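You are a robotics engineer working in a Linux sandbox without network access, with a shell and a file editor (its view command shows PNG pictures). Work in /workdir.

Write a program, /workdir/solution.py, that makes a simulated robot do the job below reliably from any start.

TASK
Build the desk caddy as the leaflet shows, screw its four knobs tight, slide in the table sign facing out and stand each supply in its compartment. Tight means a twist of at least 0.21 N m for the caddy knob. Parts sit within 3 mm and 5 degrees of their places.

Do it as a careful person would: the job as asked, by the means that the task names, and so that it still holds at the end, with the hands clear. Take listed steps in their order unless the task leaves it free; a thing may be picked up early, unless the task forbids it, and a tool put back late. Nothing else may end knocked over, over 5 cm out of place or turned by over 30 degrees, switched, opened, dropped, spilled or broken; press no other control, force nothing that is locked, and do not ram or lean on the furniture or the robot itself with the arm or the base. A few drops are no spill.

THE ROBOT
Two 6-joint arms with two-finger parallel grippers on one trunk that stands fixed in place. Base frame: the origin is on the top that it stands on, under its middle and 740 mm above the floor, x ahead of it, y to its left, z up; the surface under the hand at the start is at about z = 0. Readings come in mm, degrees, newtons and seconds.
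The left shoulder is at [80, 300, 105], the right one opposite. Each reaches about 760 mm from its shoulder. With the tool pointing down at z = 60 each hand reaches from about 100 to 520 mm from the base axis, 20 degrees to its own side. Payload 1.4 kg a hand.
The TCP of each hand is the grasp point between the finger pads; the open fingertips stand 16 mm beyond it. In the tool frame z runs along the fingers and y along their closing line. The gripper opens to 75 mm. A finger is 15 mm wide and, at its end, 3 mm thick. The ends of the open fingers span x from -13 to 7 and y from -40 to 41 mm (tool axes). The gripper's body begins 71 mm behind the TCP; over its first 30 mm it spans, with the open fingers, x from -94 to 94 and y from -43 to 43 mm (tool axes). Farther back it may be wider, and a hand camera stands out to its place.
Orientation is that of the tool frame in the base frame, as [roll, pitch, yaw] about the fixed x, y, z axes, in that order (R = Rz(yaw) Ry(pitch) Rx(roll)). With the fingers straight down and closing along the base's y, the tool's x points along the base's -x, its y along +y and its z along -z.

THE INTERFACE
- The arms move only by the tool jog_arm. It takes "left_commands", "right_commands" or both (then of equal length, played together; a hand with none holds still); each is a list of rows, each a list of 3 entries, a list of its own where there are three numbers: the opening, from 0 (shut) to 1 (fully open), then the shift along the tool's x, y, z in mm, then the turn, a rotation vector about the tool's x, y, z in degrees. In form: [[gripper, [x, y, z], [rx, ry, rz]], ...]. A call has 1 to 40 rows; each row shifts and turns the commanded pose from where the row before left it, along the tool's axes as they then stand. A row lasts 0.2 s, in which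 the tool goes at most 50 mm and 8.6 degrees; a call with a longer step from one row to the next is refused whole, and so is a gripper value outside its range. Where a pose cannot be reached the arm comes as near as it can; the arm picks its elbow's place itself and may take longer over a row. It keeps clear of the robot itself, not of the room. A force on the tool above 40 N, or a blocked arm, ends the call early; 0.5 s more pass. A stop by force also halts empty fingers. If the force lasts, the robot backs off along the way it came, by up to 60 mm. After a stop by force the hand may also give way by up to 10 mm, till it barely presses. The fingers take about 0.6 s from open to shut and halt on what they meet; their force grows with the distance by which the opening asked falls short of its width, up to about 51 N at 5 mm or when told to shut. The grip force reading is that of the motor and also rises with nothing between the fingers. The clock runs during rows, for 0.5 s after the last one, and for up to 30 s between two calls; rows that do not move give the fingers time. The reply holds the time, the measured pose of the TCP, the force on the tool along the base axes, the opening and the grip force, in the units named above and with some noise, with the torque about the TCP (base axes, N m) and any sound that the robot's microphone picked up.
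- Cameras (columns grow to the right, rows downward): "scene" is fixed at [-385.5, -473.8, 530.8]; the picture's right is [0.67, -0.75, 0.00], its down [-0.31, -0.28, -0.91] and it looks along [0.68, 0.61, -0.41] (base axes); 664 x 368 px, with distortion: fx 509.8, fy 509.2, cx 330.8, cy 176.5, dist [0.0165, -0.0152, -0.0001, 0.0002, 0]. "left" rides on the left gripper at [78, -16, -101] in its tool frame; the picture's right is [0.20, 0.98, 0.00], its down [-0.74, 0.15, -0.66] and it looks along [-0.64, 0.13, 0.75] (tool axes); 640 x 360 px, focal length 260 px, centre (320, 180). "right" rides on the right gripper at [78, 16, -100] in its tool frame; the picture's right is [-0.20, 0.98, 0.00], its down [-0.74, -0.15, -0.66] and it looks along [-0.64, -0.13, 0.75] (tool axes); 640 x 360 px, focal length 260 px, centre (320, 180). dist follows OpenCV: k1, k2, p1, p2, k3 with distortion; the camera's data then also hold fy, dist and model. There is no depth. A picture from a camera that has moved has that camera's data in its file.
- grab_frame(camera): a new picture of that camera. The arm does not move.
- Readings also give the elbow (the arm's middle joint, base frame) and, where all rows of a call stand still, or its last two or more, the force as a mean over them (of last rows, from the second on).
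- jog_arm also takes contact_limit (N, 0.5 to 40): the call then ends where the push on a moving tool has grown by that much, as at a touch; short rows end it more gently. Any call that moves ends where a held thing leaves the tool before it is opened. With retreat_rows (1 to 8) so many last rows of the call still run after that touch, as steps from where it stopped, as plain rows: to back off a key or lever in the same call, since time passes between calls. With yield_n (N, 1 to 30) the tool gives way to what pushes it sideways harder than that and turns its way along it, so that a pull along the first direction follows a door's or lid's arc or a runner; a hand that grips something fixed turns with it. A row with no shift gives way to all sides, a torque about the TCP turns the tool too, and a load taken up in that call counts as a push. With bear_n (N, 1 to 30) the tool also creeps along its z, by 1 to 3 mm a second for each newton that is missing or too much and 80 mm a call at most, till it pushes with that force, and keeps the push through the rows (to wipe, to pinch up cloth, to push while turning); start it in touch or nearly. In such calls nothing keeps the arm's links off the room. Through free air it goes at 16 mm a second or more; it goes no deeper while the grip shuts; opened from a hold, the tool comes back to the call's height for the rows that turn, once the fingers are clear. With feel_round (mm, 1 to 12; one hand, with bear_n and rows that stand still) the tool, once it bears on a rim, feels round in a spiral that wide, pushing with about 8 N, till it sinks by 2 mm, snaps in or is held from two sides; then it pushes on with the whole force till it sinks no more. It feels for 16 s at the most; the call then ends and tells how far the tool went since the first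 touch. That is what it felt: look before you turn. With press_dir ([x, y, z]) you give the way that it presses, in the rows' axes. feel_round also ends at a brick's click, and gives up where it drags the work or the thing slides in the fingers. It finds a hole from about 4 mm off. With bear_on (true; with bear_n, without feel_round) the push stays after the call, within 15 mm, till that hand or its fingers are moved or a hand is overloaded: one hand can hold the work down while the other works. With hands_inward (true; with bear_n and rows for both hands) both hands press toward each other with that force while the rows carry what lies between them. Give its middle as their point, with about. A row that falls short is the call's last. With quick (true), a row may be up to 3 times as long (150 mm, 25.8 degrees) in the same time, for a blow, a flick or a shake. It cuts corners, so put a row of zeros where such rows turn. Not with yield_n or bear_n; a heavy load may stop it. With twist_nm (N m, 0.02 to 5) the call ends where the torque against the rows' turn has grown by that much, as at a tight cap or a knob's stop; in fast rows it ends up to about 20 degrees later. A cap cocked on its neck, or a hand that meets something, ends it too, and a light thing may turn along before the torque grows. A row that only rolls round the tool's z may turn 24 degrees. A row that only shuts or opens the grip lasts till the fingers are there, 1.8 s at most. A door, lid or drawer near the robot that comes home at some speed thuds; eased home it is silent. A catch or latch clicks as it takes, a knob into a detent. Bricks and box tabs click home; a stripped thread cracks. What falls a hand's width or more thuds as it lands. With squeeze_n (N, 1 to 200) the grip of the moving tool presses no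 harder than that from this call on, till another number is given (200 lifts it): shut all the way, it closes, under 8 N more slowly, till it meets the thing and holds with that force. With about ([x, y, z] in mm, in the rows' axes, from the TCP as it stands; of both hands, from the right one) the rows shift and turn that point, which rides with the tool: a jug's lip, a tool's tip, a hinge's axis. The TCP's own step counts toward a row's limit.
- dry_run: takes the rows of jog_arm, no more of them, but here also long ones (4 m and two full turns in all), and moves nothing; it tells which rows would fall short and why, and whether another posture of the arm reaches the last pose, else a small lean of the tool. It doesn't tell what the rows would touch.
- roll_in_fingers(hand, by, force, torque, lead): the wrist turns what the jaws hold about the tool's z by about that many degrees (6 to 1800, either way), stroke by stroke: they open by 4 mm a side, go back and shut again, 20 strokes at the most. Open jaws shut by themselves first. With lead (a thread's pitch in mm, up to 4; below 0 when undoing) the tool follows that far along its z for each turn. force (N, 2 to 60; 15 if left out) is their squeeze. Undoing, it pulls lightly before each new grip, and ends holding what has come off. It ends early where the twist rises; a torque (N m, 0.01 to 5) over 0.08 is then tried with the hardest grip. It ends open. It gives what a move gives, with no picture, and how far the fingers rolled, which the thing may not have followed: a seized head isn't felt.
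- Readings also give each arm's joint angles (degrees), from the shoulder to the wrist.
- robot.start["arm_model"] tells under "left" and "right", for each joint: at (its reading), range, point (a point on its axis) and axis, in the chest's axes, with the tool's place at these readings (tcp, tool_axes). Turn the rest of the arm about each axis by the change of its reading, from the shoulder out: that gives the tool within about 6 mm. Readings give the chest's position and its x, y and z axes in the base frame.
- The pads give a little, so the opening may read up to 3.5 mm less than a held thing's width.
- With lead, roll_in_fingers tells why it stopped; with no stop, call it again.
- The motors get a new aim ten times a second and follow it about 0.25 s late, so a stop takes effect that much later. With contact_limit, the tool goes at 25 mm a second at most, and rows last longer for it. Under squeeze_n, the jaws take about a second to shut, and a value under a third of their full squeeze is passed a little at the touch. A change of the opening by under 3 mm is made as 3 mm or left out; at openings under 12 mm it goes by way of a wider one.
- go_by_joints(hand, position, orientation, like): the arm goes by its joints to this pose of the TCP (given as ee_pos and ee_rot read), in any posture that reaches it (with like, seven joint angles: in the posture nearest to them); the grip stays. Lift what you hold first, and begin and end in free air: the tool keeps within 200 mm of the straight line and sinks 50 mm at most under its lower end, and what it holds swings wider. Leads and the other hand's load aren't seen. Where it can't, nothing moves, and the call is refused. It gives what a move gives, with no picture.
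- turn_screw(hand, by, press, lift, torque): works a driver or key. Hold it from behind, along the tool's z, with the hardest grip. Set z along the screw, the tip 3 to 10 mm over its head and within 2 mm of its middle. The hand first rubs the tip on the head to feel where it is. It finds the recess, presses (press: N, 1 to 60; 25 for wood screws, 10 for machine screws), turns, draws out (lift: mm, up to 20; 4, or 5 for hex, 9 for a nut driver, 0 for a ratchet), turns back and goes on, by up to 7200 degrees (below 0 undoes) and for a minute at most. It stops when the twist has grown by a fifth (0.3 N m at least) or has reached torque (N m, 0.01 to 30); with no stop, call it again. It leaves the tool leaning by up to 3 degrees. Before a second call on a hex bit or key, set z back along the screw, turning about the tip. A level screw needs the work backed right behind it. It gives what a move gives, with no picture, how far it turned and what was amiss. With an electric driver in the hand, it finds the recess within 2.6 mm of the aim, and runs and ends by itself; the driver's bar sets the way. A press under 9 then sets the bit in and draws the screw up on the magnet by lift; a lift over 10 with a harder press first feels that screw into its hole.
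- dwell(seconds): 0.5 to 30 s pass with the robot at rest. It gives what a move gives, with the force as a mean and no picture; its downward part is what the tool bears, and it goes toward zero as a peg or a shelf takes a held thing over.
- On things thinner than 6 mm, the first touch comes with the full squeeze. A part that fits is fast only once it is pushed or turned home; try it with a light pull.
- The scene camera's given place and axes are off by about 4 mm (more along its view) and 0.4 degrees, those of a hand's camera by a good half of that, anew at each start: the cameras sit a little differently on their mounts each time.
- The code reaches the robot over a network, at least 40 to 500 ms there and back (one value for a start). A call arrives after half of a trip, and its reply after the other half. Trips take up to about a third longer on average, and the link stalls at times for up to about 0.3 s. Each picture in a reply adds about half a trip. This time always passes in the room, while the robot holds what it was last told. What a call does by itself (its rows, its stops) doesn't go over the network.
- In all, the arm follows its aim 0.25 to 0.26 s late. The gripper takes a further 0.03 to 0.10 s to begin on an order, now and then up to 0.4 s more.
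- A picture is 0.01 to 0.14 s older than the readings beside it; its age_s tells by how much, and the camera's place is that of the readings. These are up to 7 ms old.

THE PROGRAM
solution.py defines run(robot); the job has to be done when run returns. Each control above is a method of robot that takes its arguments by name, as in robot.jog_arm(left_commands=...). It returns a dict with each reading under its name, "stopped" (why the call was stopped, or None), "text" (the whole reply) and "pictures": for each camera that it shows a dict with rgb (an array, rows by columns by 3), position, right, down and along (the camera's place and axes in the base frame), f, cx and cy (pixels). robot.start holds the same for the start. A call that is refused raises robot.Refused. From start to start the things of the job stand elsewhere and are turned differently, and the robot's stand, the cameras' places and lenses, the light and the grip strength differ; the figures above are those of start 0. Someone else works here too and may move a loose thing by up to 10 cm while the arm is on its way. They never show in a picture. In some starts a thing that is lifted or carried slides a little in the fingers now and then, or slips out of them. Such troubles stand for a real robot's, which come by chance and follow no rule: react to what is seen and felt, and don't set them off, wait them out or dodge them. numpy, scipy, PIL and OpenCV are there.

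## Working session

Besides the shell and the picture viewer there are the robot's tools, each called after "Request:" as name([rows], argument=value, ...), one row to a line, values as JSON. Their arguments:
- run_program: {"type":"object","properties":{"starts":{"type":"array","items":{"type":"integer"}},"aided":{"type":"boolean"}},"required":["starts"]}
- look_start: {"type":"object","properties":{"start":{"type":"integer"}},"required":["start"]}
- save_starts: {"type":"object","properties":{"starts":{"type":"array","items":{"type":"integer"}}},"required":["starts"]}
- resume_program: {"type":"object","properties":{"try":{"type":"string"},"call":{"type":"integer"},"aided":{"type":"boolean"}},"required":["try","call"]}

Start 0 reads:
t: 0.0
left_ee_pos: [396.0, 295.3, 112.7]
left_ee_rot: [-179.7, -1.2, -179.8]
left_wrist_force: [0.4, 0.2, -0.1]
left_moment: [-0.03, 0.01, 0.03]
left_gripper_width: 75.0
left_finger_force: 0.0
left_joint angles: [0.5, 25.3, 0.0, 76.5, 79.4, 89.7, 0.7]
left_elbow: [193.0, 298.9, 343.8]
right_ee_pos: [396.9, -295.5, 119.3]
right_ee_rot: [179.6, -1.9, 179.9]
right_wrist_force: [0.4, 0.5, 0.8]
right_moment: [0.01, 0.0, 0.04]
right_gripper_width: 75.0
right_finger_force: 0.0
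right_joint angles: [0.5, 26.3, 0.0, 73.7, 81.8, 89.6, 0.6]
right_elbow: [197.0, -298.9, 341.9]
chest position: [0.1, 0.1, 105.0]
chest axes: [[1.0, 0.0, 0.0], [0.0, 1.0, 0.0], [0.0, 0.0, 1.0]]
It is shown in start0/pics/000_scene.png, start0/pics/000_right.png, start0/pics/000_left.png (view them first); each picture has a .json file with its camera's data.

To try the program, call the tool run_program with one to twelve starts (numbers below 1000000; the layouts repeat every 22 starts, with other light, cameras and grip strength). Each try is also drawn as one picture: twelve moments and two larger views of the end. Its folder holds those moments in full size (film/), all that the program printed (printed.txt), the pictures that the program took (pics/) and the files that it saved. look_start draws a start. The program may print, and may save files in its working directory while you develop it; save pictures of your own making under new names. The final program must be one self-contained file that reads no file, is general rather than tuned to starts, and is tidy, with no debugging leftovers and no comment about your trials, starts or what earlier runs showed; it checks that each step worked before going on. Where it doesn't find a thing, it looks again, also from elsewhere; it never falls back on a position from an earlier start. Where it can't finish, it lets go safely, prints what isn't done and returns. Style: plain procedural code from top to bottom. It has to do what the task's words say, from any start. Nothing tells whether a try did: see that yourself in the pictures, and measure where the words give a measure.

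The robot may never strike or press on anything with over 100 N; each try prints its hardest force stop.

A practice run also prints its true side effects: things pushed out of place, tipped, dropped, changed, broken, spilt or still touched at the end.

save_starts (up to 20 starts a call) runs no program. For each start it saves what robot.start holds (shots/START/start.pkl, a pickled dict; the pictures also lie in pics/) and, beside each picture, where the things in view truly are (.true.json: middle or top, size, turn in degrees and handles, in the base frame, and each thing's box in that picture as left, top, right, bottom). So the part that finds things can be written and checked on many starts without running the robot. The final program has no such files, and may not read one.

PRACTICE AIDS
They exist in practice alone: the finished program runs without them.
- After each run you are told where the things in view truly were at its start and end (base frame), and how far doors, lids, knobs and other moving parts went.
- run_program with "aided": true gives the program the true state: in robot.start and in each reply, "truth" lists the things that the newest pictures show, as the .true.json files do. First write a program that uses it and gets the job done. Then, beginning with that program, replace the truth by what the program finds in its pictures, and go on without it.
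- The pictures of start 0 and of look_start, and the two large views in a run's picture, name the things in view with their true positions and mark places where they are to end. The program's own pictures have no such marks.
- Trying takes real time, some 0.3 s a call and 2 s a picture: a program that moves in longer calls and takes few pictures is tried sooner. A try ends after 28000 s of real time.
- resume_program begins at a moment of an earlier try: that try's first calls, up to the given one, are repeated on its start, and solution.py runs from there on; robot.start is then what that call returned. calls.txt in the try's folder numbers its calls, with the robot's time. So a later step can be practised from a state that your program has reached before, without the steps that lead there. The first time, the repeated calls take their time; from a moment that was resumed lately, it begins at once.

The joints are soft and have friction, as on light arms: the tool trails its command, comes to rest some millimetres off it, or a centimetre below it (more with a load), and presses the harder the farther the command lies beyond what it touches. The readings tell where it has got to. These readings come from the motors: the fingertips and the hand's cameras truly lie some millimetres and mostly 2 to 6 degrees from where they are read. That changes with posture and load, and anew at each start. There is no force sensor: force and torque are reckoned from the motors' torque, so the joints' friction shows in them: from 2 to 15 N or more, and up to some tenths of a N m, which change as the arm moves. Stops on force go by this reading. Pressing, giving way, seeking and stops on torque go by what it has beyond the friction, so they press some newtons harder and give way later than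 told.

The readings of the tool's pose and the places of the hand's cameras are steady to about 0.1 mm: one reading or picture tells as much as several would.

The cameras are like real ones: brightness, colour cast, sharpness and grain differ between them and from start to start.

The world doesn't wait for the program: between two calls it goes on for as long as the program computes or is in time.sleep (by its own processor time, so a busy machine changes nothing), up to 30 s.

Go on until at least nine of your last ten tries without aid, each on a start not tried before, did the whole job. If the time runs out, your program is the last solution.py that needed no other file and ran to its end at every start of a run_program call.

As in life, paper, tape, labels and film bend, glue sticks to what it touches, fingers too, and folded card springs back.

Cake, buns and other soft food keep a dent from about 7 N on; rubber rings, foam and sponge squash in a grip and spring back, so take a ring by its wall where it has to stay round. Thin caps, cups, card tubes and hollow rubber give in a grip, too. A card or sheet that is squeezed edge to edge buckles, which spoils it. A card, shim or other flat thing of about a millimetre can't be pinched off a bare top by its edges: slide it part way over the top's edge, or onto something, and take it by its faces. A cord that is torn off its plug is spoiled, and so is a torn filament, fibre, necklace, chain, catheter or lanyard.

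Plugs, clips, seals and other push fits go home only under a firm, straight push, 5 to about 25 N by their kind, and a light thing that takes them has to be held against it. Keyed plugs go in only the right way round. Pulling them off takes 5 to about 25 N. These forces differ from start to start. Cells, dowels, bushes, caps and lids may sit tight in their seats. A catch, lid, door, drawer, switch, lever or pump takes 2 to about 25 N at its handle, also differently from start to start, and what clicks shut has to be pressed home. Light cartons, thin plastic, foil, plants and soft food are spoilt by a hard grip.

```bash
cd /workdir; ls -laR . | head -50; cat start0/pics/*.json; nproc; free -g; python3 -V; pip list 2>/dev/null
```

```text
.:
total 16
drwxr-xr-x  4 agent agent 4096 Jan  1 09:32 .
drwxr-xr-x 22 root  root  4096 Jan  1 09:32 ..
drwxr-xr-x  2 agent agent 4096 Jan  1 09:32 pics
drwxr-xr-x  3 agent agent 4096 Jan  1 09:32 start0

./pics:
total 8
drwxr-xr-x 2 agent agent 4096 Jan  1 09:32 .
drwxr-xr-x 4 agent agent 4096 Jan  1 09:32 ..

./start0:
total 12
drwxr-xr-x 3 agent agent 4096 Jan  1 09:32 .
drwxr-xr-x 4 agent agent 4096 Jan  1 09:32 ..
drwxr-xr-x 2 agent agent 4096 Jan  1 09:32 pics

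./start0/pics:
total 928
drwxr-xr-x 2 agent agent   4096 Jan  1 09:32 .
drwxr-xr-x 3 agent agent   4096 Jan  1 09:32 ..
-rw-r--r-- 1 agent agent    195 Jan  1  1970 000_left.json
-rw-r--r-- 1 agent agent 272702 Jan  1  1970 000_left.png
-rw-r--r-- 1 agent agent    196 Jan  1  1970 000_right.json
-rw-r--r-- 1 agent agent 304476 Jan  1  1970 000_right.png
-rw-r--r-- 1 agent agent    276 Jan  1  1970 000_scene.json
-rw-r--r-- 1 agent agent 345102 Jan  1  1970 000_scene.png
{"position": [319.9, 280.2, 215.7], "right": [-0.2066, 0.9784, -0.0017], "down": [0.7515, 0.1598, 0.6402], "along": [0.6267, 0.131, -0.7683], "f": 260.0, "cx": 320.0, "cy": 180.0, "age_s": 0.082}{"position": [322.1, -279.9, 221.9], "right": [0.2051, 0.9787, -0.001], "down": [0.759, -0.1584, 0.6315], "along": [0.6179, -0.1302, -0.7755], "f": 260.0, "cx": 320.0, "cy": 180.0, "age_s": 0.099}{"position": [-385.5, -473.8, 530.8], "right": [0.6664, -0.7456, 0.0], "down": [-0.3084, -0.2756, -0.9104], "along": [0.6789, 0.6067, -0.4136], "f": 509.8, "cx": 330.8, "cy": 176.5, "fy": 509.2, "dist": [0.0165, -0.0152, -0.0001, 0.0002, 0], "model": "radial", "age_s": 0.096}2
               total        used        free      shared  buff/cache   available
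Mem:               3           0           3           0           0           3
Swap:              0           0           0
Python 3.13.15
```

View /workdir/start0/pics/000_scene.png

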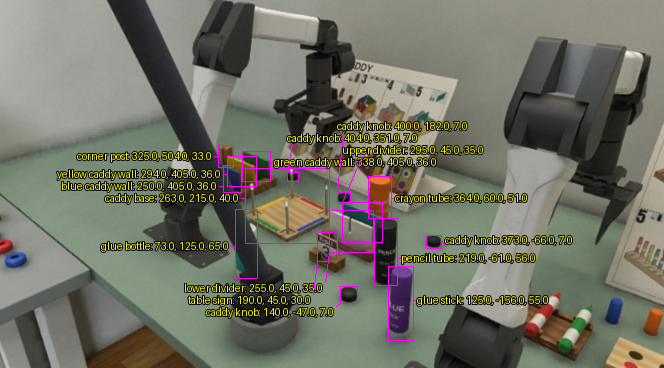

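View /workdir/start0/pics/000_right.png

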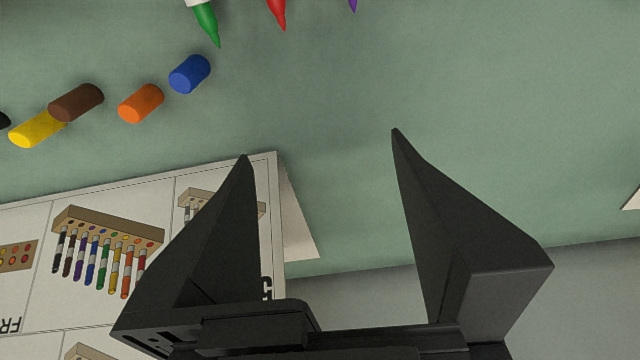

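View /workdir/start0/pics/000_left.png

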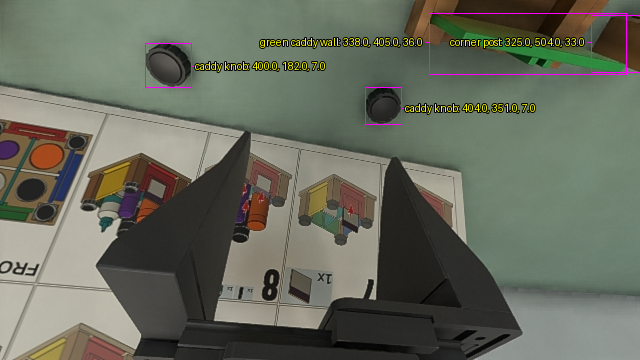

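Request:
save_starts(starts=[0,1,2,3,4,5,6,7,8,9,10,11,12,13,14,15,16,17,18,19])

```text
shots/0: start.pkl, pics/000_scene.true.json, pics/000_right.true.json, pics/000_left.true.json
shots/1: start.pkl, pics/000_scene.true.json, pics/000_right.true.json, pics/000_left.true.json
shots/2: start.pkl, pics/000_scene.true.json, pics/000_right.true.json, pics/000_left.true.json
shots/3: start.pkl, pics/000_scene.true.json, pics/000_right.true.json, pics/000_left.true.json
shots/4: start.pkl, pics/000_scene.true.json, pics/000_right.true.json, pics/000_left.true.json
shots/5: start.pkl, pics/000_scene.true.json, pics/000_right.true.json, pics/000_left.true.json
shots/6: start.pkl, pics/000_scene.true.json, pics/000_right.true.json, pics/000_left.true.json
shots/7: start.pkl, pics/000_scene.true.json, pics/000_right.true.json, pics/000_left.true.json
shots/8: start.pkl, pics/000_scene.true.json, pics/000_right.true.json, pics/000_left.true.json
shots/9: start.pkl, pics/000_scene.true.json, pics/000_right.true.json, pics/000_left.true.json
shots/10: start.pkl, pics/000_scene.true.json, pics/000_right.true.json, pics/000_left.true.json
shots/11: start.pkl, pics/000_scene.true.json, pics/000_right.true.json, pics/000_left.true.json
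shots/12: start.pkl, pics/000_scene.true.json, pics/000_right.true.json, pics/000_left.true.json
shots/13: start.pkl, pics/000_scene.true.json, pics/000_right.true.json, pics/000_left.true.json
shots/14: start.pkl, pics/000_scene.true.json, pics/000_right.true.json, pics/000_left.true.json
shots/15: start.pkl, pics/000_scene.true.json, pics/000_right.true.json, pics/000_left.true.json
shots/16: start.pkl, pics/000_scene.true.json, pics/000_right.true.json, pics/000_left.true.json
shots/17: start.pkl, pics/000_scene.true.json, pics/000_right.true.json, pics/000_left.true.json
shots/18: start.pkl, pics/000_scene.true.json, pics/000_right.true.json, pics/000_left.true.json
shots/19: start.pkl, pics/000_scene.true.json, pics/000_right.true.json, pics/000_left.true.json
```

Request:
look_start(start=1)

```text
t: 0.0
left_ee_pos: [397.8, 295.4, 128.4]
left_ee_rot: [-179.6, -0.8, -179.9]
left_wrist_force: [-0.8, -0.2, -0.2]
left_moment: [-0.02, 0.01, 0.0]
left_gripper_width: 75.0
left_finger_force: 0.1
left_joint angles: [0.5, 25.6, 0.0, 72.4, 82.7, 89.6, 0.6]
left_elbow: [194.1, 298.9, 343.0]
right_ee_pos: [395.8, -295.5, 122.2]
right_ee_rot: [179.7, -1.3, 179.8]
right_wrist_force: [-0.6, 0.2, -0.9]
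right_moment: [0.01, 0.01, -0.01]
right_gripper_width: 75.0
right_finger_force: 0.0
right_joint angles: [0.5, 25.5, 0.0, 74.2, 81.6, 89.6, 0.7]
right_elbow: [192.8, -299.0, 343.0]
chest position: [-0.0, -0.0, 104.9]
chest axes: [[1.0, 0.0, 0.0], [0.0, 1.0, 0.0], [0.0, 0.0, 1.0]]
pictures: runs/002_start1/pics/000_scene.png, runs/002_start1/pics/000_right.png, runs/002_start1/pics/000_left.png
```

```bash
cd /workdir; ls -R shots/0 runs; cat shots/0/pics/000_scene.true.json; echo; cat shots/0/pics/000_left.true.json; python3 -c "
import pickle
s=pickle.load(open('shots/0/start.pkl','rb'))
for k,v in s.items():
    if k!='pictures': print(k, v)
    else:
        for c,p in v.items(): print(c,{a:(b if a!='rgb' else b.shape) for a,b in p.items()})
"; python3 -c "
import numpy, scipy, cv2, PIL; print(numpy.__version__, scipy.__version__, cv2.__version__, PIL.__version__)"; which gcc g++ cc; python3 -c "import matplotlib" ; python3 -c "import torch"; python3 -c "import mujoco"; python3 -c "import sklearn"
```

```text
runs:
002_start1

runs/002_start1:
pics

runs/002_start1/pics:
000_left.json
000_left.png
000_right.json
000_right.png
000_scene.json
000_scene.png

shots/0:
pics
start.pkl

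shots/0/pics:
000_left.json
000_left.png
000_left.true.json
000_right.json
000_right.png
000_right.true.json
000_scene.json
000_scene.png
000_scene.true.json
{"time_s": 0.0, "things": [{"name": "caddy base", "centre": [263.0, 215.0, 40.0], "size": [140.0, 140.0, 80.0], "yaw": 87.0, "tilt": 0, "foot_top_z": [0.0, 81.0], "box": [245, 168, 329, 243]}, {"name": "corner post", "centre": [325.0, 504.0, 33.0], "size": [24.0, 24.0, 66.0], "yaw": 103.0, "tilt": 0, "foot_top_z": [0.0, 66.0], "box": [218, 145, 233, 167]}, {"name": "yellow caddy wall", "centre": [294.0, 405.0, 36.0], "size": [95.0, 9.0, 62.0], "yaw": -90.0, "tilt": 0, "foot_top_z": [5.0, 67.0], "box": [227, 156, 256, 186]}, {"name": "green caddy wall", "centre": [338.0, 405.0, 36.0], "size": [95.0, 9.0, 62.0], "yaw": -90.0, "tilt": 0, "foot_top_z": [5.0, 67.0], "box": [242, 151, 270, 181]}, {"name": "blue caddy wall", "centre": [250.0, 405.0, 36.0], "size": [95.0, 9.0, 62.0], "yaw": -90.0, "tilt": 0, "foot_top_z": [5.0, 67.0], "box": [223, 165, 241, 192]}, {"name": "lower divider", "centre": [255.0, 45.0, 35.0], "size": [102.0, 4.0, 60.0], "yaw": -90.0, "tilt": 0, "foot_top_z": [5.0, 65.0], "box": [329, 210, 373, 252]}, {"name": "upper divider", "centre": [295.0, 45.0, 35.0], "size": [102.0, 4.0, 60.0], "yaw": -90.0, "tilt": 0, "foot_top_z": [5.0, 65.0], "box": [342, 202, 382, 242]}, {"name": "table sign", "centre": [190.0, 45.0, 30.0], "size": [48.0, 3.0, 50.0], "yaw": -90.0, "tilt": 0, "foot_top_z": [5.0, 55.0], "box": [317, 232, 337, 261]}, {"name": "crayon tube", "centre": [364.0, 60.0, 51.0], "size": [41.0, 41.0, 102.0], "yaw": 76.0, "tilt": 0, "foot_top_z": [0.0, 102.0], "box": [368, 176, 391, 218]}, {"name": "glue stick", "centre": [125.0, -156.0, 55.0], "size": [30.0, 30.0, 110.0], "yaw": -11.0, "tilt": 0, "foot_top_z":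 [0.0, 110.0], "box": [388, 266, 413, 340]}, {"name": "glue bottle", "centre": [73.0, 125.0, 65.0], "size": [38.0, 38.0, 130.0], "yaw": -99.0, "tilt": 0, "foot_top_z": [0.0, 130.0], "box": [235, 209, 257, 278]}, {"name": "pencil tube", "centre": [219.0, -61.0, 56.0], "size": [35.0, 35.0, 112.0], "yaw": 62.0, "tilt": 0, "foot_top_z": [0.0, 112.0], "box": [374, 218, 397, 285]}, {"name": "caddy knob", "centre": [404.0, 351.0, 7.0], "size": [28.0, 28.0, 14.0], "yaw": 82.0, "tilt": 0, "foot_top_z": [0.0, 15.0], "box": [287, 172, 298, 181]}, {"name": "caddy knob", "centre": [400.0, 182.0, 7.0], "size": [28.0, 28.0, 14.0], "yaw": 50.0, "tilt": 0, "foot_top_z": [0.0, 15.0], "box": [337, 192, 350, 203]}, {"name": "caddy knob", "centre": [140.0, -47.0, 7.0], "size": [28.0, 28.0, 14.0], "yaw": 47.0, "tilt": 0, "foot_top_z": [0.0, 15.0], "box": [340, 286, 357, 303]}, {"name": "caddy knob", "centre": [373.0, -66.0, 7.0], "size": [28.0, 28.0, 14.0], "yaw": 137.0, "tilt": 0, "foot_top_z": [0.0, 15.0], "box": [426, 235, 441, 248]}]}
{"time_s": 0.0, "things": [{"name": "caddy base", "centre": [263.0, 215.0, 40.0], "size": [140.0, 140.0, 80.0], "yaw": 87.0, "tilt": 0, "foot_top_z": [0.0, 81.0]}, {"name": "corner post", "centre": [325.0, 504.0, 33.0], "size": [24.0, 24.0, 66.0], "yaw": 103.0, "tilt": 0, "foot_top_z": [0.0, 66.0], "box": [591, 15, 640, 72]}, {"name": "yellow caddy wall", "centre": [294.0, 405.0, 36.0], "size": [95.0, 9.0, 62.0], "yaw": -90.0, "tilt": 0, "foot_top_z": [5.0, 67.0]}, {"name": "green caddy wall", "centre": [338.0, 405.0, 36.0], "size": [95.0, 9.0, 62.0], "yaw": -90.0, "tilt": 0, "foot_top_z": [5.0, 67.0], "box": [429, 13, 626, 74]}, {"name": "blue caddy wall", "centre": [250.0, 405.0, 36.0], "size": [95.0, 9.0, 62.0], "yaw": -90.0, "tilt": 0, "foot_top_z": [5.0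, 67.0]}, {"name": "lower divider", "centre": [255.0, 45.0, 35.0], "size": [102.0, 4.0, 60.0], "yaw": -90.0, "tilt": 0, "foot_top_z": [5.0, 65.0]}, {"name": "upper divider", "centre": [295.0, 45.0, 35.0], "size": [102.0, 4.0, 60.0], "yaw": -90.0, "tilt": 0, "foot_top_z": [5.0, 65.0]}, {"name": "table sign", "centre": [190.0, 45.0, 30.0], "size": [48.0, 3.0, 50.0], "yaw": -90.0, "tilt": 0, "foot_top_z": [5.0, 55.0]}, {"name": "crayon tube", "centre": [364.0, 60.0, 51.0], "size": [41.0, 41.0, 102.0], "yaw": 76.0, "tilt": 0, "foot_top_z": [0.0, 102.0]}, {"name": "glue stick", "centre": [125.0, -156.0, 55.0], "size": [30.0, 30.0, 110.0], "yaw": -11.0, "tilt": 0, "foot_top_z": [0.0, 110.0]}, {"name": "glue bottle", "centre": [73.0, 125.0, 65.0], "size": [38.0, 38.0, 130.0], "yaw": -99.0, "tilt": 0, "foot_top_z": [0.0, 130.0]}, {"name": "pencil tube", "centre": [219.0, -61.0, 56.0], "size": [35.0, 35.0, 112.0], "yaw": 62.0, "tilt": 0, "foot_top_z": [0.0, 112.0]}, {"name": "caddy knob", "centre": [404.0, 351.0, 7.0], "size": [28.0, 28.0, 14.0], "yaw": 82.0, "tilt": 0, "foot_top_z": [0.0, 15.0], "box": [365, 87, 401, 124]}, {"name": "caddy knob", "centre": [400.0, 182.0, 7.0], "size": [28.0, 28.0, 14.0], "yaw": 50.0, "tilt": 0, "foot_top_z": [0.0, 15.0], "box": [145, 43, 191, 87]}, {"name": "caddy knob", "centre": [140.0, -47.0, 7.0], "size": [28.0, 28.0, 14.0], "yaw": 47.0, "tilt": 0, "foot_top_z": [0.0, 15.0]}, {"name": "caddy knob", "centre": [373.0, -66.0, 7.0], "size": [28.0, 28.0, 14.0], "yaw": 137.0, "tilt": 0, "foot_top_z": [0.0, 15.0]}]}stopped None
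text t: 0.0
left_ee_pos: [396.0, 295.3, 112.7]
left_ee_rot: [-179.7, -1.2, -179.8]
left_wrist_force: [0.4, 0.2, -0.1]
left_moment: [-0.03, 0.01, 0.03]
left_gripper_width: 75.0
left_finger_force: 0.0
left_joint angles: [0.5, 25.3, 0.0, 76.5, 79.4, 89.7, 0.7]
left_elbow: [193.0, 298.9, 343.8]
right_ee_pos: [396.9, -295.5, 119.3]
right_ee_rot: [179.6, -1.9, 179.9]
right_wrist_force: [0.4, 0.5, 0.8]
right_moment: [0.01, 0.0, 0.04]
right_gripper_width: 75.0
right_finger_force: 0.0
right_joint angles: [0.5, 26.3, 0.0, 73.7, 81.8, 89.6, 0.6]
right_elbow: [197.0, -298.9, 341.9]
chest position: [0.1, 0.1, 105.0]
chest axes: [[1.0, 0.0, 0.0], [0.0, 1.0, 0.0], [0.0, 0.0, 1.0]]
t 0.0
left_ee_pos [396.0, 295.3, 112.7]
left_ee_rot [-179.7, -1.2, -179.8]
left_wrist_force [0.4, 0.2, -0.1]
left_moment [-0.03, 0.01, 0.03]
left_gripper_width 75.0
left_finger_force 0.0
left_joint angles [0.5, 25.3, 0.0, 76.5, 79.4, 89.7, 0.7]
left_elbow [193.0, 298.9, 343.8]
right_ee_pos [396.9, -295.5, 119.3]
right_ee_rot [179.6, -1.9, 179.9]
right_wrist_force [0.4, 0.5, 0.8]
right_moment [0.01, 0.0, 0.04]
right_gripper_width 75.0
right_finger_force 0.0
right_joint angles [0.5, 26.3, 0.0, 73.7, 81.8, 89.6, 0.6]
right_elbow [197.0, -298.9, 341.9]
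chest position [0.1, 0.1, 105.0]
chest axes [[1.0, 0.0, 0.0], [0.0, 1.0, 0.0], [0.0, 0.0, 1.0]]
scene {'position': array([-385.5, -473.8,  530.8]), 'right': array([ 0.6664, -0.7456,  0.    ]), 'down': array([-0.3084, -0.2756, -0.9104]), 'along': array([ 0.6789,  0.6067, -0.4136]), 'f': 509.8, 'cx': 330.8, 'cy': 176.5, 'fy': 509.2, 'dist': array([ 0.0165, -0.0152, -0.0001,  0.0002,  0.    ]), 'model': 'radial', 'age_s': 0.096, 'rgb': (368, 664, 3)}
right {'position': array([ 322.1, -279.9,  221.9]), 'right': array([ 0.2051,  0.9787, -0.001 ]), 'down': array([ 0.759 , -0.1584,  0.6315]), 'along': array([ 0.6179, -0.1302, -0.7755]), 'f': 260.0, 'cx': 320.0, 'cy': 180.0, 'age_s': 0.099, 'rgb': (360, 640, 3)}
left {'position': array([319.9, 280.2, 215.7]), 'right': array([-0.2066,  0.9784, -0.0017]), 'down': array([0.7515, 0.1598, 0.6402]), 'along': array([ 0.6267,  0.131 , -0.7683]), 'f': 260.0, 'cx': 320.0, 'cy': 180.0, 'age_s': 0.082, 'rgb': (360, 640, 3)}
arm_model {'left': {'at': [0.53, 25.33, 0.0, 76.53, 79.36, 89.7, 0.74], 'range': [[-148.0, 173.0], [-88.0, 118.0], [0.0, 0.0], [2.0, 175.0], [-88.0, 88.0], [2.0, 178.0], [-118.0, 118.0]], 'point': [[60.0, 300.0, -40.9], [80.0, 299.8, 0.0], [80.0, 299.8, 0.0], [192.9, 298.8, 238.7], [445.0, 296.4, 247.0], [483.0, 296.1, 172.2], [442.7, 296.3, 137.8]], 'axis': [[0.0, 0.0, -1.0], [0.0092, 1.0, 0.0], [0.0, 0.0, 0.0], [0.0092, 1.0, 0.0], [0.0092, 1.0, 0.0], [0.9997, -0.0092, -0.0212], [0.0213, 0.005, 0.9998]], 'slides': [False, False, False, False, False, False, False], 'tcp': [395.9, 295.5, 7.7], 'tool_axes': [[-0.9998, -0.0037, 0.0213], [-0.0038, 1.0, -0.0049], [-0.0213, -0.005, -0.9998]]}, 'right': {'at': [0.48, 26.34, 0.0, 73.7, 81.83, 89.6, 0.59], 'range': [[-148.0, 173.0], [-88.0, 118.0], [0.0, 0.0], [2.0, 175.0], [-88.0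, 88.0], [2.0, 178.0], [-118.0, 118.0]], 'point': [[60.0, -300.0, -40.9], [80.0, -299.8, 0.0], [80.0, -299.8, 0.0], [197.1, -298.8, 236.6], [448.8, -296.7, 253.0], [485.9, -296.4, 177.8], [445.3, -296.5, 143.8]], 'axis': [[0.0, 0.0, 1.0], [-0.0085, 1.0, 0.0], [0.0, 0.0, 0.0], [-0.0085, 1.0, 0.0], [-0.0085, 1.0, 0.0], [-0.9994, -0.0085, 0.0325], [-0.0326, 0.0068, -0.9994]], 'slides': [False, False, False, False, False, False, False], 'tcp': [397.0, -295.5, 14.3], 'tool_axes': [[-0.9995, 0.0018, 0.0326], [0.002, 1.0, 0.0067], [-0.0326, 0.0068, -0.9994]]}}
2.3.5 1.16.1 4.12.0 12.3.0which: no gcc in (/usr/local/sbin:/usr/local/bin:/usr/sbin:/usr/bin:/sbin:/bin)
which: no g++ in (/usr/local/sbin:/usr/local/bin:/usr/sbin:/usr/bin:/sbin:/bin)
which: no cc in (/usr/local/sbin:/usr/local/bin:/usr/sbin:/usr/bin:/sbin:/bin)
Traceback (most recent call last):
  File "<string>", line 1, in <module>
    import matplotlib
ModuleNotFoundError: No module named 'matplotlib'
Traceback (most recent call last):
  File "<string>", line 1, in <module>
    import torch
ModuleNotFoundError: No module named 'torch'
Traceback (most recent call last):
  File "<string>", line 1, in <module>
    import sklearn
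ModuleNotFoundError: No module named 'sklearn'
```

View /workdir/runs/002_start1/pics/000_scene.png

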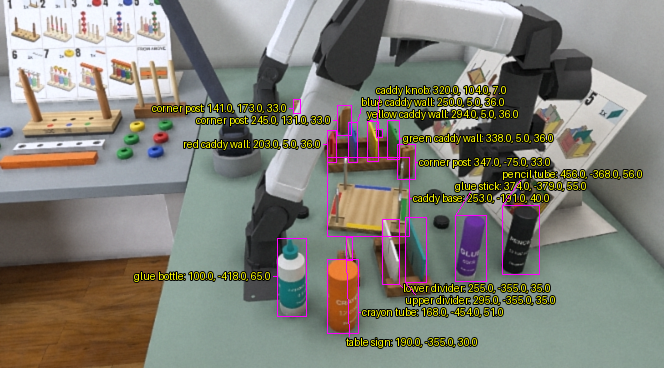

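```bash
cd /workdir; mkdir -p tools v; cat > tools/mont.py <<'E'
import sys,cv2,numpy as np
def mont(files,out,cols=2,scale=1.0,labels=None):
    ims=[cv2.imread(f) if isinstance(f,str) else f for f in files]
    h=max(i.shape[0] for i in ims);w=max(i.shape[1] for i in ims)
    rows=(len(ims)+cols-1)//cols
    M=np.zeros((rows*h,cols*w,3),np.uint8)
    for k,i in enumerate(ims):
        i=i.copy()
        lab=labels[k] if labels else (files[k][-32:] if isinstance(files[k],str) else str(k))
        cv2.putText(i,lab,(4,14),0,0.45,(0,255,255),1)
        M[k//cols*h:k//cols*h+i.shape[0],k%cols*w:k%cols*w+i.shape[1]]=i
    if scale!=1: M=cv2.resize(M,None,fx=scale,fy=scale,interpolation=cv2.INTER_CUBIC if scale>1 else cv2.INTER_AREA)
    cv2.imwrite(out,M)
if __name__=='__main__':
    mont(sys.argv[4:],sys.argv[1],int(sys.argv[2]),float(sys.argv[3]))
E
python3 tools/mont.py v/a.png 3 1 shots/{0,1,2,3,4,5,6,7,8}/pics/000_scene.png
python3 tools/mont.py v/b.png 3 1 shots/{9,10,11,12,13,14,15,16,17,18,19}/pics/000_scene.png
python3 - <<'E'
import json,pickle
for s in range(20):
    t=json.load(open(f'shots/{s}/pics/000_scene.true.json'))['things']
    st=pickle.load(open(f'shots/{s}/start.pkl','rb'))
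    p=st['pictures']['scene']
    print(s,'cam',p['position'],p['along'],p['f'],p['rgb'].shape, st['chest position'], st['left_ee_pos'], st['right_ee_pos'])
    seen={}
    for c in ['scene','left','right']:
        for x in json.load(open(f'shots/{s}/pics/000_{c}.true.json'))['things']:
            seen[(x['name'],tuple(x['centre']))]=x
    for k,x in sorted(seen.items()): print('    ',x['name'],x['centre'],x['yaw'],x['size'] if s<1 else '')
    if s>3: break
E
```

```text
0 cam [-385.5 -473.8  530.8] [ 0.6789  0.6067 -0.4136] 509.8 (368, 664, 3) [0.1, 0.1, 105.0] [396.0, 295.3, 112.7] [396.9, -295.5, 119.3]
     blue caddy wall [250.0, 405.0, 36.0] -90.0 [95.0, 9.0, 62.0]
     caddy base [263.0, 215.0, 40.0] 87.0 [140.0, 140.0, 80.0]
     caddy knob [140.0, -47.0, 7.0] 47.0 [28.0, 28.0, 14.0]
     caddy knob [373.0, -66.0, 7.0] 137.0 [28.0, 28.0, 14.0]
     caddy knob [400.0, 182.0, 7.0] 50.0 [28.0, 28.0, 14.0]
     caddy knob [404.0, 351.0, 7.0] 82.0 [28.0, 28.0, 14.0]
     corner post [325.0, 504.0, 33.0] 103.0 [24.0, 24.0, 66.0]
     crayon tube [364.0, 60.0, 51.0] 76.0 [41.0, 41.0, 102.0]
     glue bottle [73.0, 125.0, 65.0] -99.0 [38.0, 38.0, 130.0]
     glue stick [125.0, -156.0, 55.0] -11.0 [30.0, 30.0, 110.0]
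     green caddy wall [338.0, 405.0, 36.0] -90.0 [95.0, 9.0, 62.0]
     lower divider [255.0, 45.0, 35.0] -90.0 [102.0, 4.0, 60.0]
     pencil tube [219.0, -61.0, 56.0] 62.0 [35.0, 35.0, 112.0]
     table sign [190.0, 45.0, 30.0] -90.0 [48.0, 3.0, 50.0]
     upper divider [295.0, 45.0, 35.0] -90.0 [102.0, 4.0, 60.0]
     yellow caddy wall [294.0, 405.0, 36.0] -90.0 [95.0, 9.0, 62.0]
1 cam [  97.4 -951.7  569.1] [ 0.0867  0.8393 -0.5368] 509.8 (368, 664, 3) [-0.0, -0.0, 104.9] [397.8, 295.4, 128.4] [395.8, -295.5, 122.2]
     blue caddy wall [250.0, 5.0, 36.0] -90.0 
     caddy base [253.0, -191.0, 40.0] -105.0 
     caddy knob [320.0, 104.0, 7.0] 9.0 
     corner post [141.0, 173.0, 33.0] 91.0 
     corner post [245.0, 131.0, 33.0] 111.0 
     corner post [347.0, -75.0, 33.0] 108.0 
     crayon tube [168.0, -454.0, 51.0] 129.0 
     glue bottle [100.0, -418.0, 65.0] -37.0 
     glue stick [374.0, -379.0, 55.0] -103.0 
     green caddy wall [338.0, 5.0, 36.0] -90.0 
     lower divider [255.0, -355.0, 35.0] -90.0 
     pencil tube [456.0, -368.0, 56.0] 81.0 
     red caddy wall [203.0, 5.0, 36.0] -90.0 
     table sign [190.0, -355.0, 30.0] -90.0 
     upper divider [295.0, -355.0, 35.0] -90.0 
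     yellow caddy wall [294.0, 5.0, 36.0] -90.0 
2 cam [  20.1  -13.8 1067.9] [ 0.2513 -0.1294 -0.9592] 465.5 (368, 664, 3) [0.1, 0.1, 104.9] [391.0, 295.2, 114.1] [397.2, -295.0, 119.5]
     blue caddy wall [250.0, 5.0, 36.0] -90.0 
     caddy base [278.0, -180.0, 40.0] 100.0 
     caddy knob [133.0, -218.0, 7.0] -127.0 
     corner post [126.0, 36.0, 33.0] -101.0 
     corner post [178.0, 112.0, 33.0] -153.0 
     corner post [412.0, -51.0, 33.0] 168.0 
     corner post [417.0, 74.0, 33.0] 68.0 
     crayon tube [349.0, -464.0, 51.0] 164.0 
     glue bottle [432.0, -410.0, 65.0] 125.0 
     glue stick [265.0, -526.0, 55.0] 3.0 
     green caddy wall [338.0, 5.0, 36.0] -90.0 
     lower divider [255.0, -355.0, 35.0] -90.0 
     pencil tube [412.0, -510.0, 56.0] 168.0 
     red caddy wall [203.0, 5.0, 36.0] -90.0 
     upper divider [295.0, -355.0, 35.0] -90.0 
     yellow caddy wall [294.0, 5.0, 36.0] -90.0 
3 cam [-439.5 -858.3  636.6] [ 0.5422  0.7589 -0.3608] 509.8 (368, 664, 3) [0.2, -0.1, 104.9] [397.2, 295.5, 124.3] [393.1, -295.4, 125.0]
     blue caddy wall [250.0, 405.0, 36.0] -90.0 
     caddy base [230.0, 215.0, 40.0] 142.0 
     caddy knob [364.0, 20.0, 7.0] -174.0 
     caddy knob [368.0, 314.0, 7.0] 0.0 
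     caddy knob [386.0, 383.0, 7.0] 162.0 
     corner post [396.0, 527.0, 33.0] -14.0 
     crayon tube [80.0, 63.0, 51.0] 169.0 
     glue bottle [-1.0, 152.0, 65.0] -177.0 
     glue stick [576.0, -25.0, 55.0] 123.0 
     green caddy wall [338.0, 405.0, 36.0] -90.0 
     lower divider [255.0, 45.0, 35.0] -90.0 
     pencil tube [391.0, -231.0, 56.0] -7.0 
     red caddy wall [203.0, 405.0, 36.0] -90.0 
     table sign [190.0, 45.0, 30.0] -90.0 
     upper divider [295.0, 45.0, 35.0] -90.0 
     yellow caddy wall [294.0, 405.0, 36.0] -90.0 
4 cam [ -551.8 -1054.4   454.5] [ 0.6084  0.7611 -0.225 ] 509.8 (368, 664, 3) [0.1, 0.1, 105.0] [397.4, 295.7, 112.5] [398.2, -296.0, 119.1]
     blue caddy wall [250.0, 205.0, 36.0] -90.0 
     caddy base [244.0, 15.0, 40.0] 75.0 
     caddy knob [109.0, -64.0, 7.0] 55.0 
     caddy knob [381.0, -362.0, 7.0] -29.0 
     corner post [88.0, 22.0, 33.0] -63.0 
     corner post [191.0, 295.0, 33.0] 78.0 
     corner post [368.0, 347.0, 33.0] -54.0 
     corner post [432.0, 227.0, 33.0] 12.0 
     crayon tube [94.0, -132.0, 51.0] 8.0 
     glue bottle [391.0, -91.0, 65.0] -13.0 
     green caddy wall [338.0, 205.0, 36.0] -90.0 
     lower divider [255.0, -155.0, 35.0] -90.0 
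     pencil tube [339.0, -192.0, 56.0] -50.0 
     red caddy wall [203.0, 205.0, 36.0] -90.0 
     upper divider [295.0, -155.0, 35.0] -90.0 
     yellow caddy wall [294.0, 205.0, 36.0] -90.0 
```

View /workdir/v/a.png

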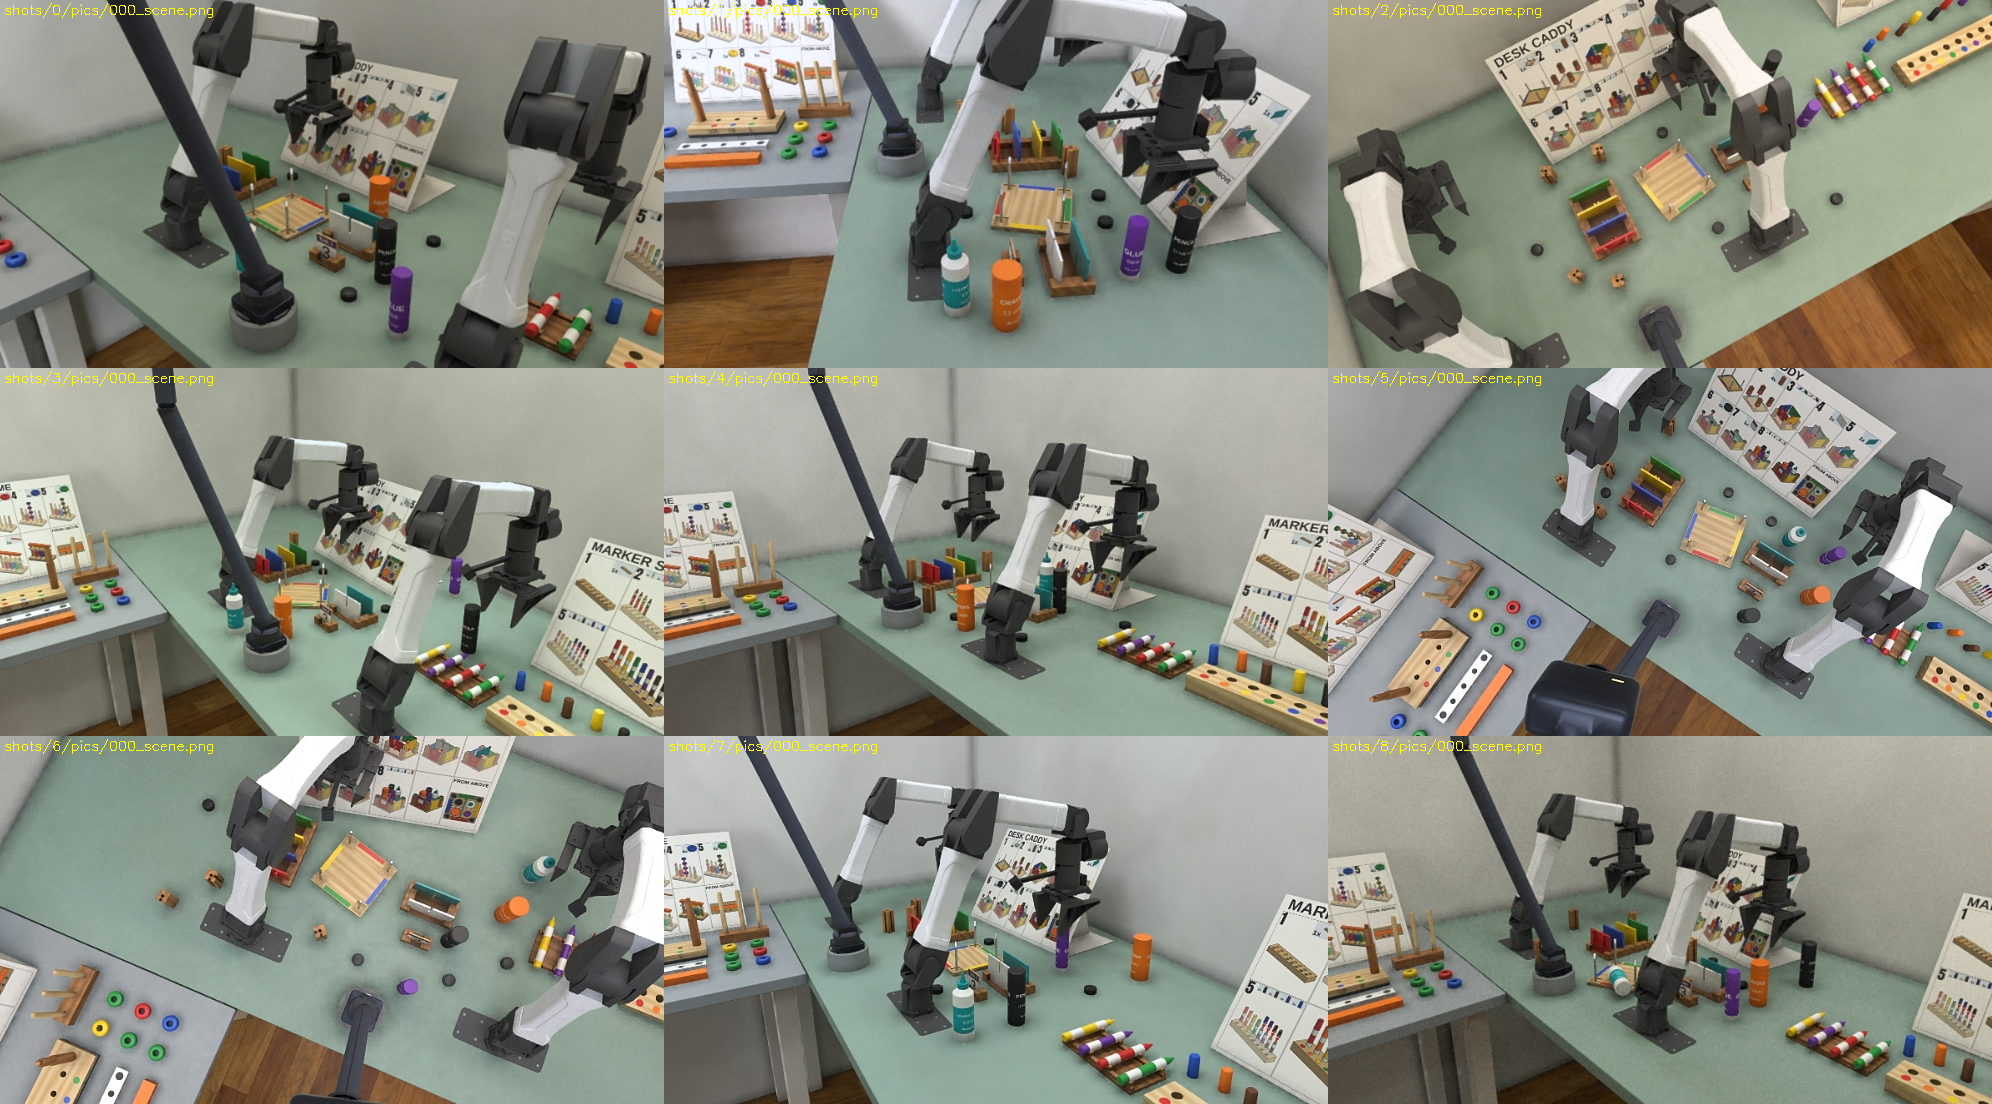

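View /workdir/v/b.png

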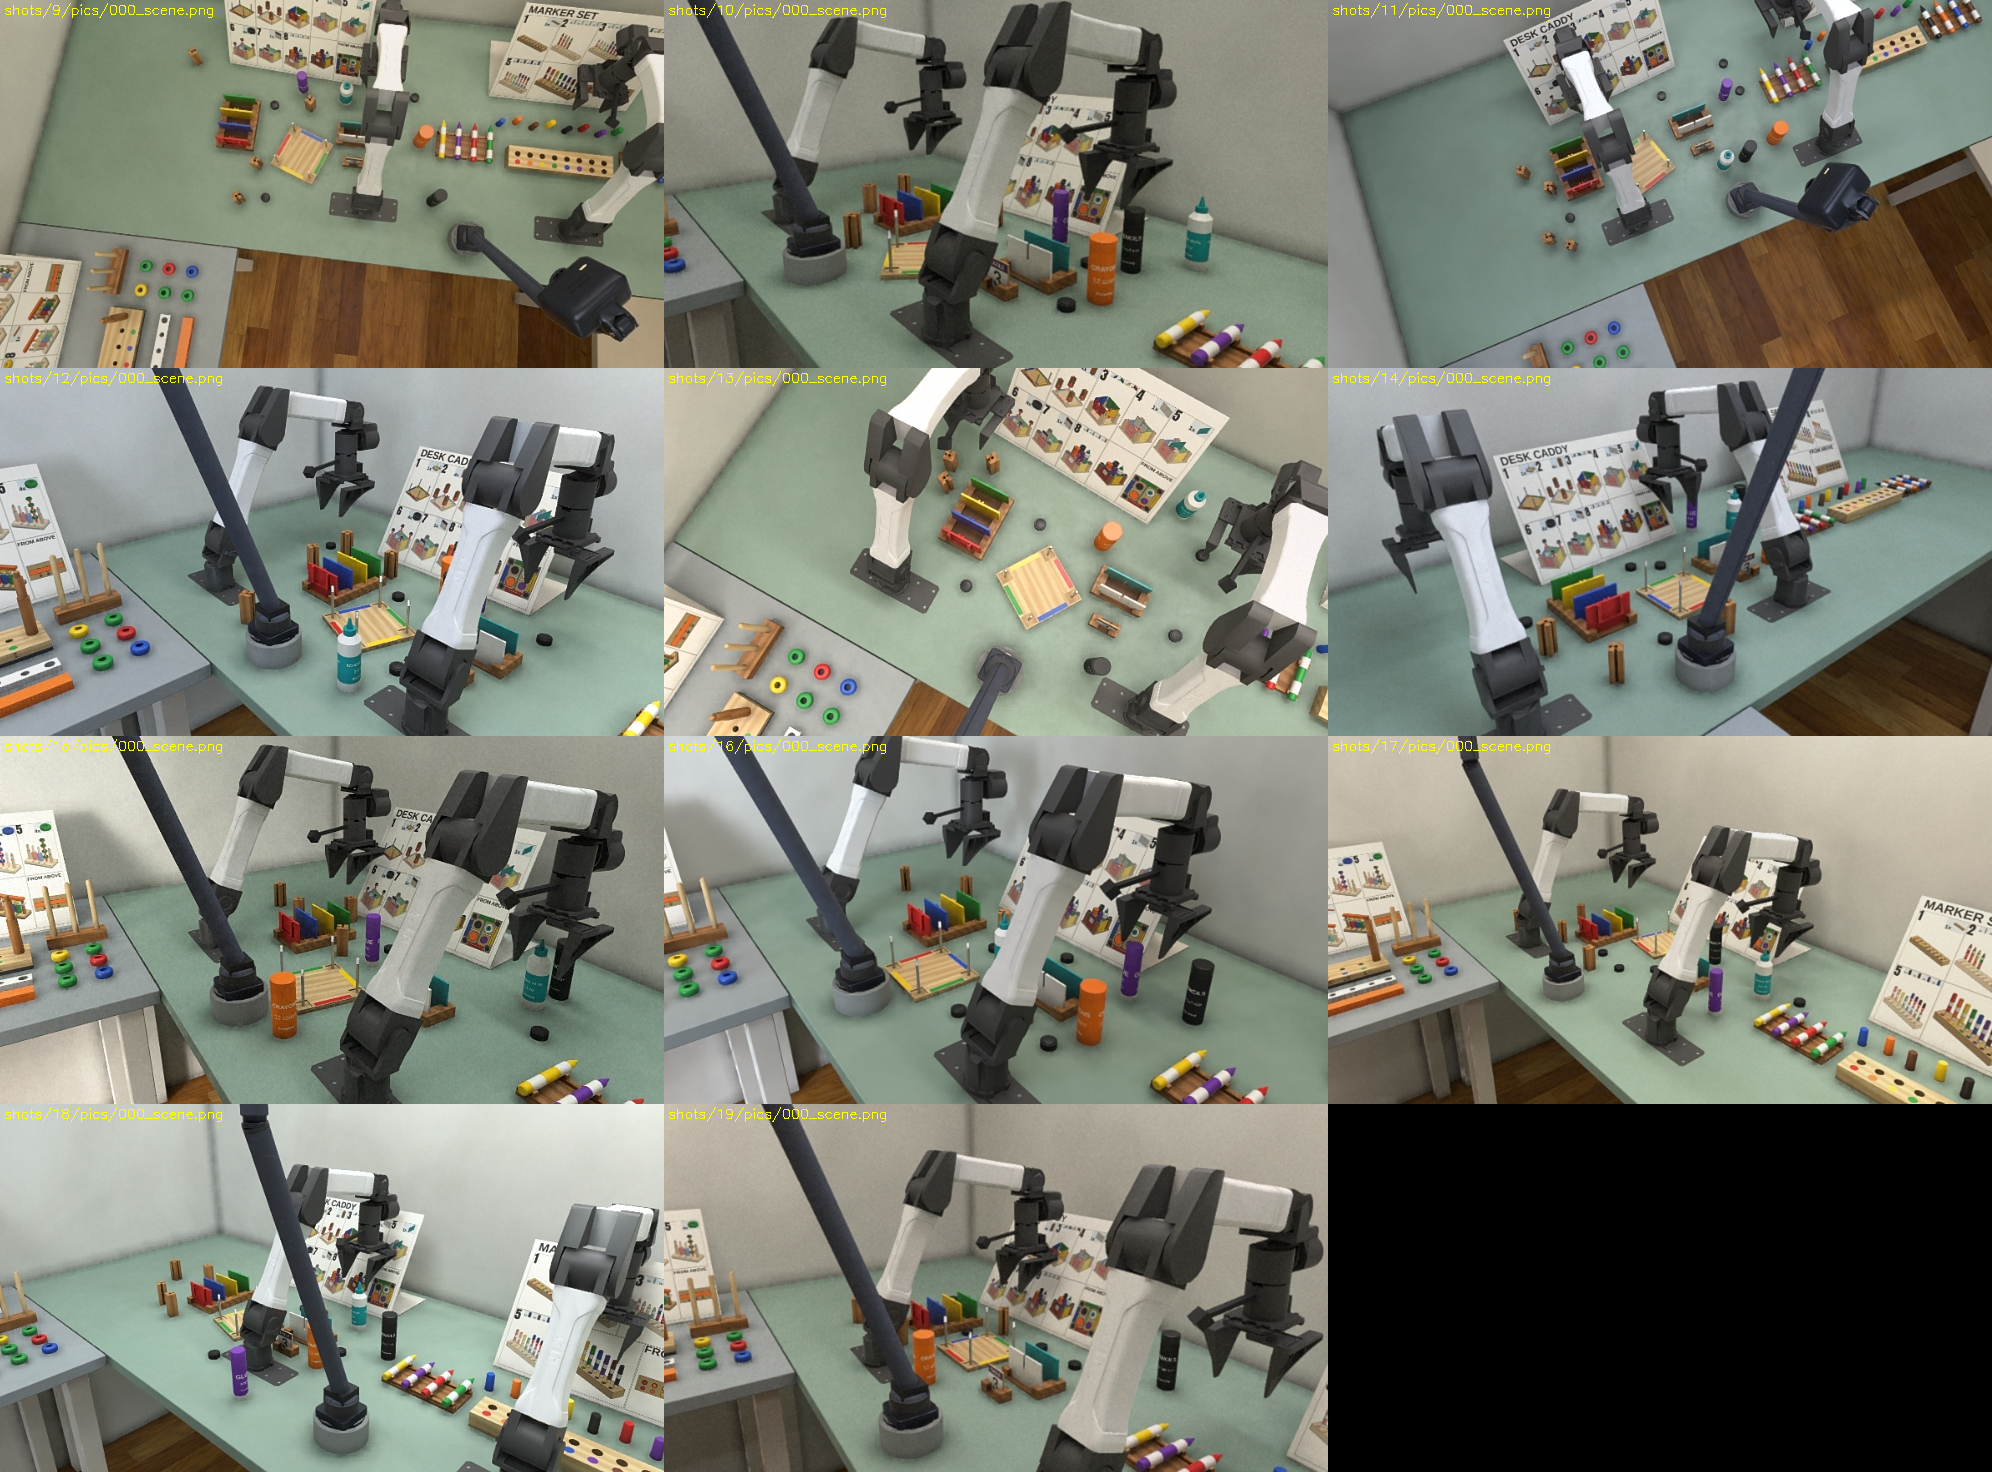

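Request:
save_starts(starts=[20,21,22,23,30,44,52])

```text
shots/20: start.pkl, pics/000_scene.true.json, pics/000_right.true.json, pics/000_left.true.json
shots/21: start.pkl, pics/000_scene.true.json, pics/000_right.true.json, pics/000_left.true.json
shots/22: start.pkl, pics/000_scene.true.json, pics/000_right.true.json, pics/000_left.true.json
shots/23: start.pkl, pics/000_scene.true.json, pics/000_right.true.json, pics/000_left.true.json
shots/30: start.pkl, pics/000_scene.true.json, pics/000_right.true.json, pics/000_left.true.json
shots/44: start.pkl, pics/000_scene.true.json, pics/000_right.true.json, pics/000_left.true.json
shots/52: start.pkl, pics/000_scene.true.json, pics/000_right.true.json, pics/000_left.true.json
```

```bash
cd /workdir; cat > solution.py <<'E'
def run(robot):
    print([a for a in dir(robot) if not a.startswith('__')])
    print(robot.start.keys())
    print(robot.start.get('truth'))
    import time
    for i in range(2):
        r=robot.grab_frame(camera='left')
        print(r.keys(), r['text'])
    r=robot.jog_arm(left_commands=[[1,[0,0,-20],[0,0,0]]]*3)
    print(r.keys(), r['text'], r['pictures'].keys())
    r=robot.dry_run(left_commands=[[1,[0,0,-200],[0,0,0]]]*3)
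    print(r.keys(), r['text'])
    r=robot.dwell(seconds=0.5)
    print(r.keys(), r['text'])
E
```

```text
(no output)
```

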